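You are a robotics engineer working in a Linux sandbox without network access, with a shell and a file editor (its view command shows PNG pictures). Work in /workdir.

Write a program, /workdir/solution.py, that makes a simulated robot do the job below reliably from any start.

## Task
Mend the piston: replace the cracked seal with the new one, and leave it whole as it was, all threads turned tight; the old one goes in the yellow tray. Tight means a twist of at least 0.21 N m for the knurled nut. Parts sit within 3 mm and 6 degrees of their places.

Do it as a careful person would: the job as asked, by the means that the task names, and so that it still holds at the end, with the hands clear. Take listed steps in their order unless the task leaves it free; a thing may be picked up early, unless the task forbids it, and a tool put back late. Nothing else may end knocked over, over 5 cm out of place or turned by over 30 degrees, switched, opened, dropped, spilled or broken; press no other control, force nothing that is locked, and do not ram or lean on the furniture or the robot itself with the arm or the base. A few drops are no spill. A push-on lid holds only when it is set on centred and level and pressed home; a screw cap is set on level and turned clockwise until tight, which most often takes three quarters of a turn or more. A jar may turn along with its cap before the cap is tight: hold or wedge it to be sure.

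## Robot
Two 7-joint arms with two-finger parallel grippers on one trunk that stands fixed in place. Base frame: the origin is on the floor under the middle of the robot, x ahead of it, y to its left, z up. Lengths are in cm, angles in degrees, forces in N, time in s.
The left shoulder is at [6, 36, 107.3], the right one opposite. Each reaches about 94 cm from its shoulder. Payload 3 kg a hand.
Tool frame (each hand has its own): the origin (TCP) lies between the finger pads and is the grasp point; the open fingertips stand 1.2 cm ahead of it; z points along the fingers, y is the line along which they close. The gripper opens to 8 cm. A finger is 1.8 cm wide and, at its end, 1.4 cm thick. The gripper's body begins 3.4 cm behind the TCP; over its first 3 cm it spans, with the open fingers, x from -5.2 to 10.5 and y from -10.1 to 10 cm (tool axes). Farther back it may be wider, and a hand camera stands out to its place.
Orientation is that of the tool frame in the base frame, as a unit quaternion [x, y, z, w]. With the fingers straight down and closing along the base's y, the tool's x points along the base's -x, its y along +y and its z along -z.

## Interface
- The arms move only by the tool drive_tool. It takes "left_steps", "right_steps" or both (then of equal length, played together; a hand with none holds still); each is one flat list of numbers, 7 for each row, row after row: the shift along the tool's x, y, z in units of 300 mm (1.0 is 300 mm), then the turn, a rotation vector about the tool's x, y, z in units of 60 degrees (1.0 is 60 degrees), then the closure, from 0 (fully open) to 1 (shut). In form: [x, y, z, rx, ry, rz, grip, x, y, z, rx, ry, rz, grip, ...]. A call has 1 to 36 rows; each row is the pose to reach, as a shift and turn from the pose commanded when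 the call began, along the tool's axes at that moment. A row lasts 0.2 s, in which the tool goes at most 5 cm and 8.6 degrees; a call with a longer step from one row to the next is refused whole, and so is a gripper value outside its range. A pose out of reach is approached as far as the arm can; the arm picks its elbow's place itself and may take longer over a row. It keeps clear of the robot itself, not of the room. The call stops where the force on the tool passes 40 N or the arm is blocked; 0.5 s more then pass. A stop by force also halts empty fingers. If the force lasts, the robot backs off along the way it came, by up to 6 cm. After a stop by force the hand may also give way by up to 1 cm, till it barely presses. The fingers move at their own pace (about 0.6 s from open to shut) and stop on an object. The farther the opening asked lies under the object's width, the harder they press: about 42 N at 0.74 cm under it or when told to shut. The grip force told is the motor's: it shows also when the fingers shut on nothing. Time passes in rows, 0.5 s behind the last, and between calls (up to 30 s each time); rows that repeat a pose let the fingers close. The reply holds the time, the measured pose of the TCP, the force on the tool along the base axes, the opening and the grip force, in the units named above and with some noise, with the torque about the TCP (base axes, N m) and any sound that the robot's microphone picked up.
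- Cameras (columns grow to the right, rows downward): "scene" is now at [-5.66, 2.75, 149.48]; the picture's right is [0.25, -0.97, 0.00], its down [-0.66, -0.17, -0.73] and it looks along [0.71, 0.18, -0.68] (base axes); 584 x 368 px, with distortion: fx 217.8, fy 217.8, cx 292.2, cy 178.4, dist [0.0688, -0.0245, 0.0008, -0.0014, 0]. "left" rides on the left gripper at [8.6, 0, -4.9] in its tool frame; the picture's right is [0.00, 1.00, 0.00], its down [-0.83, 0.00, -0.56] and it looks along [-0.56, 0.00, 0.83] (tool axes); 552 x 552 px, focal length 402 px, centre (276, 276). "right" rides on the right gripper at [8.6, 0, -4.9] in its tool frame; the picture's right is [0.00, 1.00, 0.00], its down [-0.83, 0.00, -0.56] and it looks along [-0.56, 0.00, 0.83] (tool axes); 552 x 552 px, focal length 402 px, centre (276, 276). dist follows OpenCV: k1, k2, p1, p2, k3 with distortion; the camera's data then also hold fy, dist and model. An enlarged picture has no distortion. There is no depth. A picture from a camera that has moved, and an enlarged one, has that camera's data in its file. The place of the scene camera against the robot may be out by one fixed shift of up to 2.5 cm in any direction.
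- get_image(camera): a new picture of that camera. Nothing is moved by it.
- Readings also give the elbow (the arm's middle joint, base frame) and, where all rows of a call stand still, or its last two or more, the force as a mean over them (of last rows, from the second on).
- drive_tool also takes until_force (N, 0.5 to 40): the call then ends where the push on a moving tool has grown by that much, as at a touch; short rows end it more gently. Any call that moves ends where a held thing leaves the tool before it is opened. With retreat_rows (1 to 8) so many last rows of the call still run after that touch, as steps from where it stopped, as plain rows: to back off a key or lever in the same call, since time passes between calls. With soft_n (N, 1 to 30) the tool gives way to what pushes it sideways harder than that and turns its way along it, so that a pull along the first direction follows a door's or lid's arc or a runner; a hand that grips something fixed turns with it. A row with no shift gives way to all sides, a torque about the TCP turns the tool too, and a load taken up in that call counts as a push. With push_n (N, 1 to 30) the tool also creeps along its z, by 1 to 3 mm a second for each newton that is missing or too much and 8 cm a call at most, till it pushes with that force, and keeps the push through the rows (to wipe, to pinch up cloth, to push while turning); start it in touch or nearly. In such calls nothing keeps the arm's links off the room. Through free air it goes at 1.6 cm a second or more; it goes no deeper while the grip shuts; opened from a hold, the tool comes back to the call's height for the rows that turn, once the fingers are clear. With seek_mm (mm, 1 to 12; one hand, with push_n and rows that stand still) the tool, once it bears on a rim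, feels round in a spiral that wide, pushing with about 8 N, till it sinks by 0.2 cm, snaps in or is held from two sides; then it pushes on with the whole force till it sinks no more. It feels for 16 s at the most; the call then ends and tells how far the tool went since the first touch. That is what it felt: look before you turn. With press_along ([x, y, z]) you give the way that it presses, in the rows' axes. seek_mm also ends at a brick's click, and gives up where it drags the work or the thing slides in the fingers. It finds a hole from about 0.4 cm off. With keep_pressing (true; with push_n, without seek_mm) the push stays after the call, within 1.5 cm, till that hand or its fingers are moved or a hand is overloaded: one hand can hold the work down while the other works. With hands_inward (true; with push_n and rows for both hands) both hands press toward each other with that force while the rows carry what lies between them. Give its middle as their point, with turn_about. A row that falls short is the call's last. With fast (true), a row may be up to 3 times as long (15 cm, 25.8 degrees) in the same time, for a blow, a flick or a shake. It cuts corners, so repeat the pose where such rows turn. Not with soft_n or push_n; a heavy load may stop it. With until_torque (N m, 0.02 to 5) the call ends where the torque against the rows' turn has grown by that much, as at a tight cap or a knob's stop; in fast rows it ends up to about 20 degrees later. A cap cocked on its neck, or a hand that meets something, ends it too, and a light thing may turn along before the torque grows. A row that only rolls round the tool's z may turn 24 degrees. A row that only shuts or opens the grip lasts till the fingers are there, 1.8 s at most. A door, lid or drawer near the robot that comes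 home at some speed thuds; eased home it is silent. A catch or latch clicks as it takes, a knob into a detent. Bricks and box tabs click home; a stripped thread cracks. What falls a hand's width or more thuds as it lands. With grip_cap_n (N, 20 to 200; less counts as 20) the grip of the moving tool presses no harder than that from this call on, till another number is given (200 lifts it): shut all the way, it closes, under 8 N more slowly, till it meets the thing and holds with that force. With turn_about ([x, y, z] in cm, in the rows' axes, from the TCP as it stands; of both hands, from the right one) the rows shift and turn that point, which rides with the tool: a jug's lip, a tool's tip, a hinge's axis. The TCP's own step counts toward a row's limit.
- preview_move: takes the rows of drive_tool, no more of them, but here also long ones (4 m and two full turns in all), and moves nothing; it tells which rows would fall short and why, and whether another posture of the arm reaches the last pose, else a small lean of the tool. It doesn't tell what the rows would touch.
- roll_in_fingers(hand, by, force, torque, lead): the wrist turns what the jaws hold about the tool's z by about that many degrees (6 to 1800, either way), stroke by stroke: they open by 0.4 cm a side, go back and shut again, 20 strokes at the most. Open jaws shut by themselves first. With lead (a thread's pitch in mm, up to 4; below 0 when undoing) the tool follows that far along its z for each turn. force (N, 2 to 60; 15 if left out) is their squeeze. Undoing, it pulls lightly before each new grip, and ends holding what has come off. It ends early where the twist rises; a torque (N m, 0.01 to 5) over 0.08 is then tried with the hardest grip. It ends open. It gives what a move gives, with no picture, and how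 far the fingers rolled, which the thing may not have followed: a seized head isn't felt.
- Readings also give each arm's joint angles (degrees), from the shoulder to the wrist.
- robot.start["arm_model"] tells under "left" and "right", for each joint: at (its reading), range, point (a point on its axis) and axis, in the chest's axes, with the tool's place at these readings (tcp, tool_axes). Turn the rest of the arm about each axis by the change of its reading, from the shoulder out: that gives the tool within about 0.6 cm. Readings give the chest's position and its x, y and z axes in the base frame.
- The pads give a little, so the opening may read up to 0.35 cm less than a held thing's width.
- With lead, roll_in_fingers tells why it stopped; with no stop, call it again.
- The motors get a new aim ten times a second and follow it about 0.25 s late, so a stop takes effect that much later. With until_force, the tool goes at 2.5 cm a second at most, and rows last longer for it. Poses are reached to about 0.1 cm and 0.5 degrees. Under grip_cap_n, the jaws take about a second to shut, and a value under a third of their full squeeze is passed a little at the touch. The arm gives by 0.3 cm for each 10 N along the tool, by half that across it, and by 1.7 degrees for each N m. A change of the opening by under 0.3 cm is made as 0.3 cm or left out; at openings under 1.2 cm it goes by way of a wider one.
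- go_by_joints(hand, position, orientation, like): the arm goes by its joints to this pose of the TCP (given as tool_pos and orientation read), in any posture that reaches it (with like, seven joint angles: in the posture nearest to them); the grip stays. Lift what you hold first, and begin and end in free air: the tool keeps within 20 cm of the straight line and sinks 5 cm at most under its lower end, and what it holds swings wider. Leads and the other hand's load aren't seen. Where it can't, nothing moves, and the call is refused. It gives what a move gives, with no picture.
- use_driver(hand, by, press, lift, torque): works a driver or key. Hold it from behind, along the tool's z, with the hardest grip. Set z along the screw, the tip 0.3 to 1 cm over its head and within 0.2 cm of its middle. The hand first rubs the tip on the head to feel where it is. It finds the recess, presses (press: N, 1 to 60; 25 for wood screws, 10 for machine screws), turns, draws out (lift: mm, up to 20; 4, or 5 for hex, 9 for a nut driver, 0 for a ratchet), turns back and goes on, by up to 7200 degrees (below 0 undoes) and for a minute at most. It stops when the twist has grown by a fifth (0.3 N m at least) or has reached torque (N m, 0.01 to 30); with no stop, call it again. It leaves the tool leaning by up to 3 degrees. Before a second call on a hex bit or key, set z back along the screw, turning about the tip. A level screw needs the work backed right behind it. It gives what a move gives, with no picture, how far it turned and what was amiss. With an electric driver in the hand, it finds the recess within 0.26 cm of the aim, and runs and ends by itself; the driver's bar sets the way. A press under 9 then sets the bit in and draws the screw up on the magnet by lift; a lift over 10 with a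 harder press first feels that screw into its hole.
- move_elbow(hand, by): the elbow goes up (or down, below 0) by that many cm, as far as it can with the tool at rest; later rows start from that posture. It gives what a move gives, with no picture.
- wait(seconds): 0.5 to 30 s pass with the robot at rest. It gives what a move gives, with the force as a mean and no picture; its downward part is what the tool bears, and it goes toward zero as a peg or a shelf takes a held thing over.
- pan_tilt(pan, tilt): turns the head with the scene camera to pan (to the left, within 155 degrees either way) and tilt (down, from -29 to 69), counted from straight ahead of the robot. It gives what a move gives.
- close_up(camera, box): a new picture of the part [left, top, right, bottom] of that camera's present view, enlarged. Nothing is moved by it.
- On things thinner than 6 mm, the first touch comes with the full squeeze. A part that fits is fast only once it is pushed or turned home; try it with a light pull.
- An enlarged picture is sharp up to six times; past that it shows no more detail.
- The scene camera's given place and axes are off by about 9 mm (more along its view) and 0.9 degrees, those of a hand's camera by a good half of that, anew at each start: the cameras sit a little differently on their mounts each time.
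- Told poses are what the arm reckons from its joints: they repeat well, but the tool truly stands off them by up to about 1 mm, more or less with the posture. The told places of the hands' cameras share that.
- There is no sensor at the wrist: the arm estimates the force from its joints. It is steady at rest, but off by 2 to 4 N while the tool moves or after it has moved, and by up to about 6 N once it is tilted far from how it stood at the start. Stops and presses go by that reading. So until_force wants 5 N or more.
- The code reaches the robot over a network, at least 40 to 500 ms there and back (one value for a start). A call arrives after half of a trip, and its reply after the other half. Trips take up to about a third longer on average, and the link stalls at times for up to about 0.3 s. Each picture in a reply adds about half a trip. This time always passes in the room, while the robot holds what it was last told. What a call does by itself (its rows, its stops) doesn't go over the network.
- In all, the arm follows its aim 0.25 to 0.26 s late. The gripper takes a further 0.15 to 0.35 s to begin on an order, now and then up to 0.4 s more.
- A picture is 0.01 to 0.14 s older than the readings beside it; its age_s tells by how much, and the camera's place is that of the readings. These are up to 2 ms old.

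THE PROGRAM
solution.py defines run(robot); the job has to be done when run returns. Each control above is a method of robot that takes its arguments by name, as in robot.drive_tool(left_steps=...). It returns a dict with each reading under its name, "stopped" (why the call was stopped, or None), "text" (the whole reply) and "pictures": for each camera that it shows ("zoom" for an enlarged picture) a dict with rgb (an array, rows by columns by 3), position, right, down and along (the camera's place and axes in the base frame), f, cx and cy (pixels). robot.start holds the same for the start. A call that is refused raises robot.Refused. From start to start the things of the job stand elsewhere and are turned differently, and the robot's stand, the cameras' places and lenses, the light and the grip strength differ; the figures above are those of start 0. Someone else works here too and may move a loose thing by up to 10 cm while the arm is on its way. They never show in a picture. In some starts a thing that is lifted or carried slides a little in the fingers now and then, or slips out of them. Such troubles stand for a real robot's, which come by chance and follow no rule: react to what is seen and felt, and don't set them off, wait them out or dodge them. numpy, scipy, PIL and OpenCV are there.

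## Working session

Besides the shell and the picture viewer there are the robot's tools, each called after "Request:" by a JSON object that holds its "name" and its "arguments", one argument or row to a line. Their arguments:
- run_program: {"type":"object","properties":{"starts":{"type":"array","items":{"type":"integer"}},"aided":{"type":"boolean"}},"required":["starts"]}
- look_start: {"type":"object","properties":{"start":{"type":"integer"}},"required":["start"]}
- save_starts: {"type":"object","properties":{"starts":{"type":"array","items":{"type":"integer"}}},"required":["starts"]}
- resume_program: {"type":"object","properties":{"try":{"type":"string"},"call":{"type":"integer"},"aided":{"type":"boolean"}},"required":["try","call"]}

Start 0 reads:
clock: 0.0
left_tool_pos: [41.72, 46.4, 108.42]
left_orientation: [0.0, 1.0, 0.0, 0.001]
left_ft_force: [0.0, 0.0, 0.0]
left_wrist_torque: [0.0, 0.0, 0.0]
left_gripper_width: 8.0
left_finger_force: 0.0
left_joint angles: [-18.8, -32.0, 2.3, 147.9, 1.4, 64.0, -17.4]
left_elbow: [-3.1, 32.52, 138.5]
right_tool_pos: [48.49, 0.16, 109.22]
right_orientation: [0.0, 1.0, 0.0, 0.0]
right_ft_force: [0.0, 0.0, 0.0]
right_wrist_torque: [0.0, 0.0, 0.0]
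right_gripper_width: 8.0
right_finger_force: 0.0
right_joint angles: [35.5, 0.9, 4.9, 114.3, -0.1, 64.9, 40.4]
right_elbow: [12.7, -30.41, 138.81]
chest position: [0.01, -0.0, 107.3]
chest axes: [[1.0, 0.0, 0.0], [0.0, 1.0, 0.0], [0.0, 0.0, 1.0]]
head pan, tilt: [14.4, 42.7]
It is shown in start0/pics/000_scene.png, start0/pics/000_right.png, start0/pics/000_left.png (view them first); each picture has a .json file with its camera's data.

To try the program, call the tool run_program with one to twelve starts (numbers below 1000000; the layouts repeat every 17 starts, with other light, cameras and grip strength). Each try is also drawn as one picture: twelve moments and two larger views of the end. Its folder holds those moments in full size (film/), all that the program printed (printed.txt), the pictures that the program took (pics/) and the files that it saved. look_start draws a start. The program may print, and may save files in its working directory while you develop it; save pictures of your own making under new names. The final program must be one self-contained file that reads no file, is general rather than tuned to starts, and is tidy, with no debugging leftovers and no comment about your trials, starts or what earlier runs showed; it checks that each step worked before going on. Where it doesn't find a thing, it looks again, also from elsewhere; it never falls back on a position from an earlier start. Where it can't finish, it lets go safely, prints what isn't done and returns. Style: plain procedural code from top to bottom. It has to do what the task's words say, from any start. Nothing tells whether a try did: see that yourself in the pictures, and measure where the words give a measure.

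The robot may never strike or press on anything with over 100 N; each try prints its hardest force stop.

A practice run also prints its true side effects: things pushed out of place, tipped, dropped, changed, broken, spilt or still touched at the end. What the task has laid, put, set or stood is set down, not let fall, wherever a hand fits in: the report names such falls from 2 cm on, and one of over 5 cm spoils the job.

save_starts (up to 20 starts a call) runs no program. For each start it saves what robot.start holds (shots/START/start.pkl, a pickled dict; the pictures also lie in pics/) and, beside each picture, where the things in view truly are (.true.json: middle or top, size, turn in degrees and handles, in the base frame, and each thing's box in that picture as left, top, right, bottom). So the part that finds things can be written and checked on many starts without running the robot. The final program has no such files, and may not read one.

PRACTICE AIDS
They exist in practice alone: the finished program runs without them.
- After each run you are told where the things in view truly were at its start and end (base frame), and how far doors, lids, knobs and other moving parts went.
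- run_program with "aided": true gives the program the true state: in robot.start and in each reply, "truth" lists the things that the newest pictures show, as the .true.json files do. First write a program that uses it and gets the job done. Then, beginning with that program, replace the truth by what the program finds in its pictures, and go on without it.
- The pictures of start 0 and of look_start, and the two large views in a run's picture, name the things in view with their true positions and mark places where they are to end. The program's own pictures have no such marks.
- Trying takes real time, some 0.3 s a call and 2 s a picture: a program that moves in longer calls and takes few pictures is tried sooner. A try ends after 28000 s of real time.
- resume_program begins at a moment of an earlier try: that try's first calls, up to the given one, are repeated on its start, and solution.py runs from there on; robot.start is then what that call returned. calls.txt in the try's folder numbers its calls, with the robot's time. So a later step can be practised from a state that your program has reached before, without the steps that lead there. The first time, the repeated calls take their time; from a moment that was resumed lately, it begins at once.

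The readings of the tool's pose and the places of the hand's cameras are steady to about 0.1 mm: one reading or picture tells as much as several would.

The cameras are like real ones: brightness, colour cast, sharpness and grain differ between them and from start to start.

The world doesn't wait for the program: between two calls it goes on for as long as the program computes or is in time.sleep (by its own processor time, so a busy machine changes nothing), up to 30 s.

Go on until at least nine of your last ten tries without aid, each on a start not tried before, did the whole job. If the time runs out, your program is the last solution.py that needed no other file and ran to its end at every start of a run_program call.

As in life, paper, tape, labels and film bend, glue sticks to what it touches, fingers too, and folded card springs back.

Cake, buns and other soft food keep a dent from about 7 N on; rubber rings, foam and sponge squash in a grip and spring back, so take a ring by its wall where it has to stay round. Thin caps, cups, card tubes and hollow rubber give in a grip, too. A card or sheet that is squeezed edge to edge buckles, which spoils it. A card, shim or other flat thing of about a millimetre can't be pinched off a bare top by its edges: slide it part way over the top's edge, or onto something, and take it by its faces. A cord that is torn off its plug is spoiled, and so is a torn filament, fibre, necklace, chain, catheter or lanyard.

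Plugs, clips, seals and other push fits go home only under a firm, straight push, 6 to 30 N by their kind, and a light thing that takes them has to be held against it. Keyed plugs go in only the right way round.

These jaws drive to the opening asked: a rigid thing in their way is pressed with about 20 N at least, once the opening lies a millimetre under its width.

```bash
cd /workdir; ls -laR . | head -50; cat start0/pics/*.json
```

```text
.:
total 16
drwxr-xr-x  4 agent agent 4096 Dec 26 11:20 .
drwxr-xr-x 22 root  root  4096 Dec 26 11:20 ..
drwxr-xr-x  2 agent agent 4096 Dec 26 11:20 pics
drwxr-xr-x  3 agent agent 4096 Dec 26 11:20 start0

./pics:
total 8
drwxr-xr-x 2 agent agent 4096 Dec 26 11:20 .
drwxr-xr-x 4 agent agent 4096 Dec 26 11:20 ..

./start0:
total 12
drwxr-xr-x 3 agent agent 4096 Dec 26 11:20 .
drwxr-xr-x 4 agent agent 4096 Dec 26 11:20 ..
drwxr-xr-x 2 agent agent 4096 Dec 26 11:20 pics

./start0/pics:
total 1184
drwxr-xr-x 2 agent agent   4096 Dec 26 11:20 .
drwxr-xr-x 3 agent agent   4096 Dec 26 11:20 ..
-rw-r--r-- 1 agent agent    193 Jan  1  1970 000_left.json
-rw-r--r-- 1 agent agent 410595 Jan  1  1970 000_left.png
-rw-r--r-- 1 agent agent    194 Jan  1  1970 000_right.json
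-rw-r--r-- 1 agent agent 437994 Jan  1  1970 000_right.png
-rw-r--r-- 1 agent agent    272 Jan  1  1970 000_scene.json
-rw-r--r-- 1 agent agent 336401 Jan  1  1970 000_scene.png
{"position": [33.15, 46.42, 113.32], "right": [-0.001, 1.0, -0.0009], "down": [0.8267, 0.0014, 0.5627], "along": [0.5627, -0.0002, -0.8267], "f": 402.1, "cx": 276.0, "cy": 276.0, "age_s": 0.02}{"position": [39.88, 0.22, 114.13], "right": [-0.0008, 1.0, -0.0016], "down": [0.8276, 0.0016, 0.5613], "along": [0.5613, -0.0008, -0.8276], "f": 402.1, "cx": 276.0, "cy": 276.0, "age_s": 0.017}{"position": [-5.66, 2.75, 149.48], "right": [0.2484, -0.9687, 0.0], "down": [-0.6568, -0.1684, -0.735], "along": [0.712, 0.1826, -0.6781], "f": 217.8, "cx": 292.2, "cy": 178.4, "fy": 217.8, "dist": [0.0688, -0.0245, 0.0008, -0.0014, 0], "model": "radial", "age_s": 0.042}
```

View /workdir/start0/pics/000_scene.png

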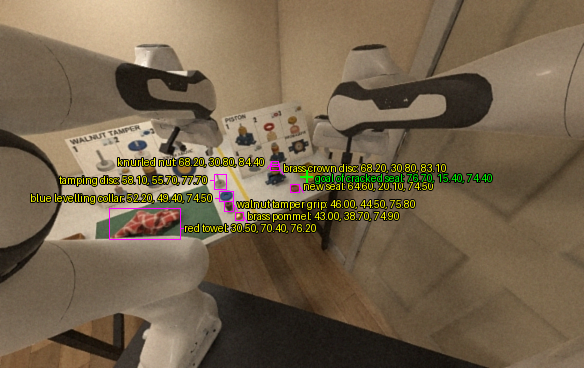

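View /workdir/start0/pics/000_right.png

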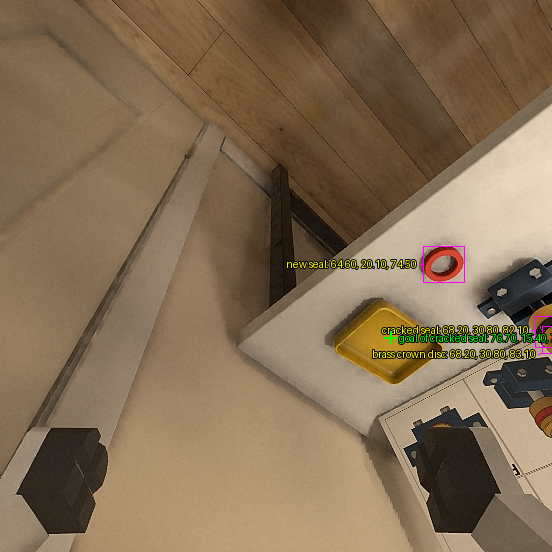

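View /workdir/start0/pics/000_left.png

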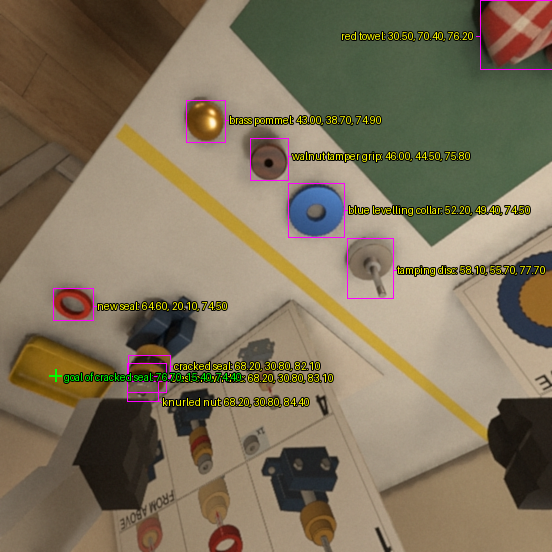

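Request:
{"name": "save_starts", "arguments": {
  "starts": [0,1,2,3,4,5,6,7,8,9,10,11,12,13,14,15,16]
}}

```text
shots/0: start.pkl, pics/000_scene.true.json, pics/000_right.true.json, pics/000_left.true.json
shots/1: start.pkl, pics/000_scene.true.json, pics/000_right.true.json, pics/000_left.true.json
shots/2: start.pkl, pics/000_scene.true.json, pics/000_right.true.json, pics/000_left.true.json
shots/3: start.pkl, pics/000_scene.true.json, pics/000_right.true.json, pics/000_left.true.json
shots/4: start.pkl, pics/000_scene.true.json, pics/000_right.true.json, pics/000_left.true.json
shots/5: start.pkl, pics/000_scene.true.json, pics/000_right.true.json, pics/000_left.true.json
shots/6: start.pkl, pics/000_scene.true.json, pics/000_right.true.json, pics/000_left.true.json
shots/7: start.pkl, pics/000_scene.true.json, pics/000_right.true.json, pics/000_left.true.json
shots/8: start.pkl, pics/000_scene.true.json, pics/000_right.true.json, pics/000_left.true.json
shots/9: start.pkl, pics/000_scene.true.json, pics/000_right.true.json, pics/000_left.true.json
shots/10: start.pkl, pics/000_scene.true.json, pics/000_right.true.json, pics/000_left.true.json
shots/11: start.pkl, pics/000_scene.true.json, pics/000_right.true.json, pics/000_left.true.json
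shots/12: start.pkl, pics/000_scene.true.json, pics/000_right.true.json, pics/000_left.true.json
shots/13: start.pkl, pics/000_scene.true.json, pics/000_right.true.json, pics/000_left.true.json
shots/14: start.pkl, pics/000_scene.true.json, pics/000_right.true.json, pics/000_left.true.json
shots/15: start.pkl, pics/000_scene.true.json, pics/000_right.true.json, pics/000_left.true.json
shots/16: start.pkl, pics/000_scene.true.json, pics/000_right.true.json, pics/000_left.true.json
```

```bash
cd /workdir; ls -R shots | head -40; nproc; free -g; python3 -c "import cv2, scipy, numpy; print(cv2.__version__, scipy.__version__, numpy.__version__)"; pip list 2>/dev/null | head -60
```

```text
shots:
0
1
10
11
12
13
14
15
16
2
3
4
5
6
7
8
9

shots/0:
pics
start.pkl

shots/0/pics:
000_left.json
000_left.png
000_left.true.json
000_right.json
000_right.png
000_right.true.json
000_scene.json
000_scene.png
000_scene.true.json

shots/1:
pics
start.pkl

shots/1/pics:
000_left.json
2
               total        used        free      shared  buff/cache   available
Mem:               3           0           3           0           0           3
Swap:              0           0           0
4.12.0 1.16.1 2.3.5
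```

```bash
cd /workdir; cat shots/0/pics/*.true.json; echo; python3 -c "
import pickle
s=pickle.load(open('shots/0/start.pkl','rb'))
for k,v in s.items():
    if k=='pictures':
        for c,p in v.items(): print(c,{kk:(vv if kk!='rgb' else vv.shape) for kk,vv in p.items()})
    else: print(k, repr(v))
"
```

```text
{"time_s": 0.0, "things": [{"name": "new seal", "centre": [64.6, 20.1, 74.5], "size": [4.4, 4.4, 1.0], "yaw": -66.0, "tilt": 0, "foot_top_z": [74.0, 75.0], "box": [53, 288, 93, 320]}, {"name": "brass crown disc", "centre": [68.2, 30.8, 83.1], "size": [4.1, 3.9, 1.0], "yaw": -45.0, "tilt": 0, "foot_top_z": [82.6, 83.6], "box": [127, 363, 166, 392]}, {"name": "knurled nut", "centre": [68.2, 30.8, 84.4], "size": [3.0, 2.9, 1.6], "yaw": -45.0, "tilt": 0, "foot_top_z": [83.6, 85.2], "box": [127, 376, 158, 401]}, {"name": "cracked seal", "centre": [68.2, 30.8, 82.1], "size": [4.4, 4.4, 1.0], "yaw": -45.0, "tilt": 0, "foot_top_z": [81.6, 82.6], "box": [128, 355, 170, 381]}, {"name": "tray", "top": [76.7, 15.4, 74.4], "size": [8.9, 11.4], "yaw": -37.0}, {"name": "walnut tamper grip", "centre": [46.0, 44.5, 75.8], "size": [3.4, 3.2, 3.6], "yaw": -45.0, "tilt": 0, "foot_top_z": [74.0, 77.6], "box": [250, 138, 288, 180]}, {"name": "brass pommel", "centre": [43.0, 38.7, 74.9], "size": [3.4, 3.3, 1.8], "yaw": -45.0, "tilt": 0, "foot_top_z": [74.0, 75.8], "box": [186, 100, 225, 142]}, {"name": "blue levelling collar", "centre": [52.2, 49.4, 74.5], "size": [5.8, 5.5, 1.0], "yaw": -45.0, "tilt": 0, "foot_top_z": [74.0, 75.0], "box": [288, 183, 344, 237]}, {"name": "tamping disc", "centre": [58.1, 55.7, 77.7], "size": [4.9, 4.9, 7.4], "yaw": -45.0, "tilt": 0, "foot_top_z": [74.0, 81.4], "box": [347, 238, 393, 298]}, {"name": "red towel", "centre": [30.5, 70.4, 76.2], "corners":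 [[21.2, 79.9, 74.4], [35.2, 61.3, 75.5], [38.8, 63.9, 75.3], [25.7, 80.1, 74.6]], "top_z": 79.8, "own_corners": [[26.9, 66.0, 74.3], [38.8, 63.9, 75.3], [38.6, 69.0, 74.3], [20.8, 77.1, 74.3]], "lies_open": 0.22, "box": [480, 0, 552, 69]}]}{"time_s": 0.0, "things": [{"name": "new seal", "centre": [64.6, 20.1, 74.5], "size": [4.4, 4.4, 1.0], "yaw": -66.0, "tilt": 0, "foot_top_z": [74.0, 75.0], "box": [423, 246, 464, 282]}, {"name": "brass crown disc", "centre": [68.2, 30.8, 83.1], "size": [4.1, 3.9, 1.0], "yaw": -45.0, "tilt": 0, "foot_top_z": [82.6, 83.6], "box": [542, 326, 552, 353]}, {"name": "knurled nut", "centre": [68.2, 30.8, 84.4], "size": [3.0, 2.9, 1.6], "yaw": -45.0, "tilt": 0, "foot_top_z": [83.6, 85.2]}, {"name": "cracked seal", "centre": [68.2, 30.8, 82.1], "size": [4.4, 4.4, 1.0], "yaw": -45.0, "tilt": 0, "foot_top_z": [81.6, 82.6], "box": [535, 316, 552, 347]}, {"name": "tray", "top": [76.7, 15.4, 74.4], "size": [8.9, 11.4], "yaw": -37.0}, {"name": "walnut tamper grip", "centre": [46.0, 44.5, 75.8], "size": [3.4, 3.2, 3.6], "yaw": -45.0, "tilt": 0, "foot_top_z": [74.0, 77.6]}, {"name": "brass pommel", "centre": [43.0, 38.7, 74.9], "size": [3.4, 3.3, 1.8], "yaw": -45.0, "tilt": 0, "foot_top_z": [74.0, 75.8]}, {"name": "blue levelling collar", "centre": [52.2, 49.4, 74.5], "size": [5.8, 5.5, 1.0], "yaw": -45.0, "tilt": 0, "foot_top_z": [74.0, 75.0]}, {"name": "tamping disc", "centre": [58.1, 55.7, 77.7], "size": [4.9, 4.9, 7.4], "yaw": -45.0, "tilt": 0, "foot_top_z": [74.0, 81.4]}, {"name": "red towel", "centre": [30.5, 70.4, 76.2], "corners": [[21.2, 79.9, 74.4], [35.2, 61.3, 75.5], [38.8, 63.9, 75.3], [25.7, 80.1, 74.6]], "top_z": 79.8, "own_corners": [[26.9, 66.0, 74.3], [38.8, 63.9, 75.3], [38.6, 69.0, 74.3], [20.8, 77.1, 74.3]], "lies_open": 0.22}]}{"time_s":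 0.0, "things": [{"name": "new seal", "centre": [64.6, 20.1, 74.5], "size": [4.4, 4.4, 1.0], "yaw": -66.0, "tilt": 0, "foot_top_z": [74.0, 75.0], "box": [290, 184, 299, 192]}, {"name": "brass crown disc", "centre": [68.2, 30.8, 83.1], "size": [4.1, 3.9, 1.0], "yaw": -45.0, "tilt": 0, "foot_top_z": [82.6, 83.6], "box": [270, 164, 279, 170]}, {"name": "knurled nut", "centre": [68.2, 30.8, 84.4], "size": [3.0, 2.9, 1.6], "yaw": -45.0, "tilt": 0, "foot_top_z": [83.6, 85.2], "box": [271, 161, 278, 166]}, {"name": "cracked seal", "centre": [68.2, 30.8, 82.1], "size": [4.4, 4.4, 1.0], "yaw": -45.0, "tilt": 0, "foot_top_z": [81.6, 82.6]}, {"name": "tray", "top": [76.7, 15.4, 74.4], "size": [8.9, 11.4], "yaw": -37.0}, {"name": "walnut tamper grip", "centre": [46.0, 44.5, 75.8], "size": [3.4, 3.2, 3.6], "yaw": -45.0, "tilt": 0, "foot_top_z": [74.0, 77.6], "box": [224, 201, 233, 211]}, {"name": "brass pommel", "centre": [43.0, 38.7, 74.9], "size": [3.4, 3.3, 1.8], "yaw": -45.0, "tilt": 0, "foot_top_z": [74.0, 75.8], "box": [235, 212, 243, 220]}, {"name": "blue levelling collar", "centre": [52.2, 49.4, 74.5], "size": [5.8, 5.5, 1.0], "yaw": -45.0, "tilt": 0, "foot_top_z": [74.0, 75.0], "box": [219, 191, 233, 201]}, {"name": "tamping disc", "centre": [58.1, 55.7, 77.7], "size": [4.9, 4.9, 7.4], "yaw": -45.0, "tilt": 0, "foot_top_z": [74.0, 81.4], "box": [214, 174, 226, 189]}, {"name": "red towel", "centre": [30.5, 70.4, 76.2], "corners": [[21.2, 79.9, 74.4], [35.2, 61.3, 75.5], [38.8, 63.9, 75.3], [25.7, 80.1, 74.6]], "top_z": 79.8, "own_corners": [[26.9, 66.0, 74.3], [38.8, 63.9, 75.3], [38.6, 69.0, 74.3], [20.8, 77.1, 74.3]], "lies_open": 0.22, "box": [109, 208, 180, 239]}]}
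stopped None
text 'clock: 0.0\nleft_tool_pos: [41.72, 46.4, 108.42]\nleft_orientation: [0.0, 1.0, 0.0, 0.001]\nleft_ft_force: [0.0, 0.0, 0.0]\nleft_wrist_torque: [0.0, 0.0, 0.0]\nleft_gripper_width: 8.0\nleft_finger_force: 0.0\nleft_joint angles: [-18.8, -32.0, 2.3, 147.9, 1.4, 64.0, -17.4]\nleft_elbow: [-3.1, 32.52, 138.5]\nright_tool_pos: [48.49, 0.16, 109.22]\nright_orientation: [0.0, 1.0, 0.0, 0.0]\nright_ft_force: [0.0, 0.0, 0.0]\nright_wrist_torque: [0.0, 0.0, 0.0]\nright_gripper_width: 8.0\nright_finger_force: 0.0\nright_joint angles: [35.5, 0.9, 4.9, 114.3, -0.1, 64.9, 40.4]\nright_elbow: [12.7, -30.41, 138.81]\nchest position: [0.01, -0.0, 107.3]\nchest axes: [[1.0, 0.0, 0.0], [0.0, 1.0, 0.0], [0.0, 0.0, 1.0]]\nhead pan, tilt: [14.4, 42.7]'
clock 0.0
left_tool_pos [41.72, 46.4, 108.42]
left_orientation [0.0, 1.0, 0.0, 0.001]
left_ft_force [0.0, 0.0, 0.0]
left_wrist_torque [0.0, 0.0, 0.0]
left_gripper_width 8.0
left_finger_force 0.0
left_joint angles [-18.8, -32.0, 2.3, 147.9, 1.4, 64.0, -17.4]
left_elbow [-3.1, 32.52, 138.5]
right_tool_pos [48.49, 0.16, 109.22]
right_orientation [0.0, 1.0, 0.0, 0.0]
right_ft_force [0.0, 0.0, 0.0]
right_wrist_torque [0.0, 0.0, 0.0]
right_gripper_width 8.0
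right_finger_force 0.0
right_joint angles [35.5, 0.9, 4.9, 114.3, -0.1, 64.9, 40.4]
right_elbow [12.7, -30.41, 138.81]
chest position [0.01, -0.0, 107.3]
chest axes [[1.0, 0.0, 0.0], [0.0, 1.0, 0.0], [0.0, 0.0, 1.0]]
head pan, tilt [14.4, 42.7]
scene {'position': array([ -5.66,   2.75, 149.48]), 'right': array([ 0.2484, -0.9687,  0.    ]), 'down': array([-0.6568, -0.1684, -0.735 ]), 'along': array([ 0.712 ,  0.1826, -0.6781]), 'f': 217.8, 'cx': 292.2, 'cy': 178.4, 'fy': 217.8, 'dist': array([ 0.0688, -0.0245,  0.0008, -0.0014,  0.    ]), 'model': 'radial', 'age_s': 0.042, 'rgb': (368, 584, 3)}
right {'position': array([ 39.88,   0.22, 114.13]), 'right': array([-8.0e-04,  1.0e+00, -1.6e-03]), 'down': array([0.8276, 0.0016, 0.5613]), 'along': array([ 5.613e-01, -8.000e-04, -8.276e-01]), 'f': 402.1, 'cx': 276.0, 'cy': 276.0, 'age_s': 0.017, 'rgb': (552, 552, 3)}
left {'position': array([ 33.15,  46.42, 113.32]), 'right': array([-1.e-03,  1.e+00, -9.e-04]), 'down': array([0.8267, 0.0014, 0.5627]), 'along': array([ 5.627e-01, -2.000e-04, -8.267e-01]), 'f': 402.1, 'cx': 276.0, 'cy': 276.0, 'age_s': 0.02, 'rgb': (552, 552, 3)}
arm_model {'left': {'at': [-18.8, -32.04, 2.32, 147.92, 1.38, 64.03, -17.4], 'range': [[-164.0, 164.0], [-99.0, 99.0], [-164.0, 164.0], [6.0, 174.0], [-164.0, 164.0], [-33.0, 179.0], [-209.0, 119.0]], 'point': [[6.0, 36.0, 0.0], [6.0, 36.0, 0.0], [-9.87, 30.6, 26.79], [-3.15, 32.53, 31.16], [33.31, 43.78, 21.81], [33.31, 43.78, 21.81], [41.71, 46.41, 11.12]], 'axis': [[0.0, 0.0, -1.0], [-0.3223, 0.9466, 0.0], [0.5022, 0.171, -0.8477], [-0.2896, 0.9569, 0.0214], [-0.8582, -0.2695, 0.4368], [-0.2997, 0.954, -0.0003], [-0.0012, -0.0001, 1.0]], 'slides': [False, False, False, False, False, False, False], 'tcp': [41.73, 46.41, 1.12], 'tool_axes': [[-1.0, -0.0007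, -0.0012], [-0.0007, 1.0, 0.0001], [0.0012, 0.0001, -1.0]]}, 'right': {'at': [35.48, 0.9, 4.92, 114.27, -0.09, 64.87, 40.43], 'range': [[-164.0, 164.0], [-99.0, 99.0], [-164.0, 164.0], [6.0, 174.0], [-164.0, 164.0], [-33.0, 179.0], [-209.0, 119.0]], 'point': [[6.0, -36.0, 0.0], [6.0, -36.0, 0.0], [6.4, -35.71, 31.6], [12.69, -30.37, 31.47], [41.82, -5.56, 22.6], [41.82, -5.56, 22.6], [48.51, 0.14, 11.9]], 'axis': [[0.0, 0.0, 1.0], [-0.5804, 0.8144, 0.0], [0.0128, 0.0091, 0.9999], [-0.6481, 0.7616, 0.0013], [0.6889, 0.587, -0.4252], [-0.6486, 0.7611, 0.0], [-0.0005, -0.0005, -1.0]], 'slides': [False, False, False, False, False, False, False], 'tcp': [48.51, 0.14, 1.9], 'tool_axes': [[-1.0, -0.0001, 0.0005], [-0.0001, 1.0, -0.0005], [-0.0005, -0.0005, -1.0]]}}
```

```bash
cd /workdir; python3 -c "
import cv2, numpy as np
ims=[cv2.imread(f'shots/{i}/pics/000_scene.png') for i in range(17)]
for i,m in enumerate(ims): cv2.putText(m,str(i),(5,25),0,0.9,(0,255,0),2)
ims.append(np.zeros_like(ims[0]))
cv2.imwrite('pics/m1.png',np.vstack([np.hstack(ims[r*3:r*3+3]) for r in range(3)]))
cv2.imwrite('pics/m2.png',np.vstack([np.hstack(ims[r*3:r*3+3]) for r in range(3,6)]))
"
```

```text
(no output)
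```

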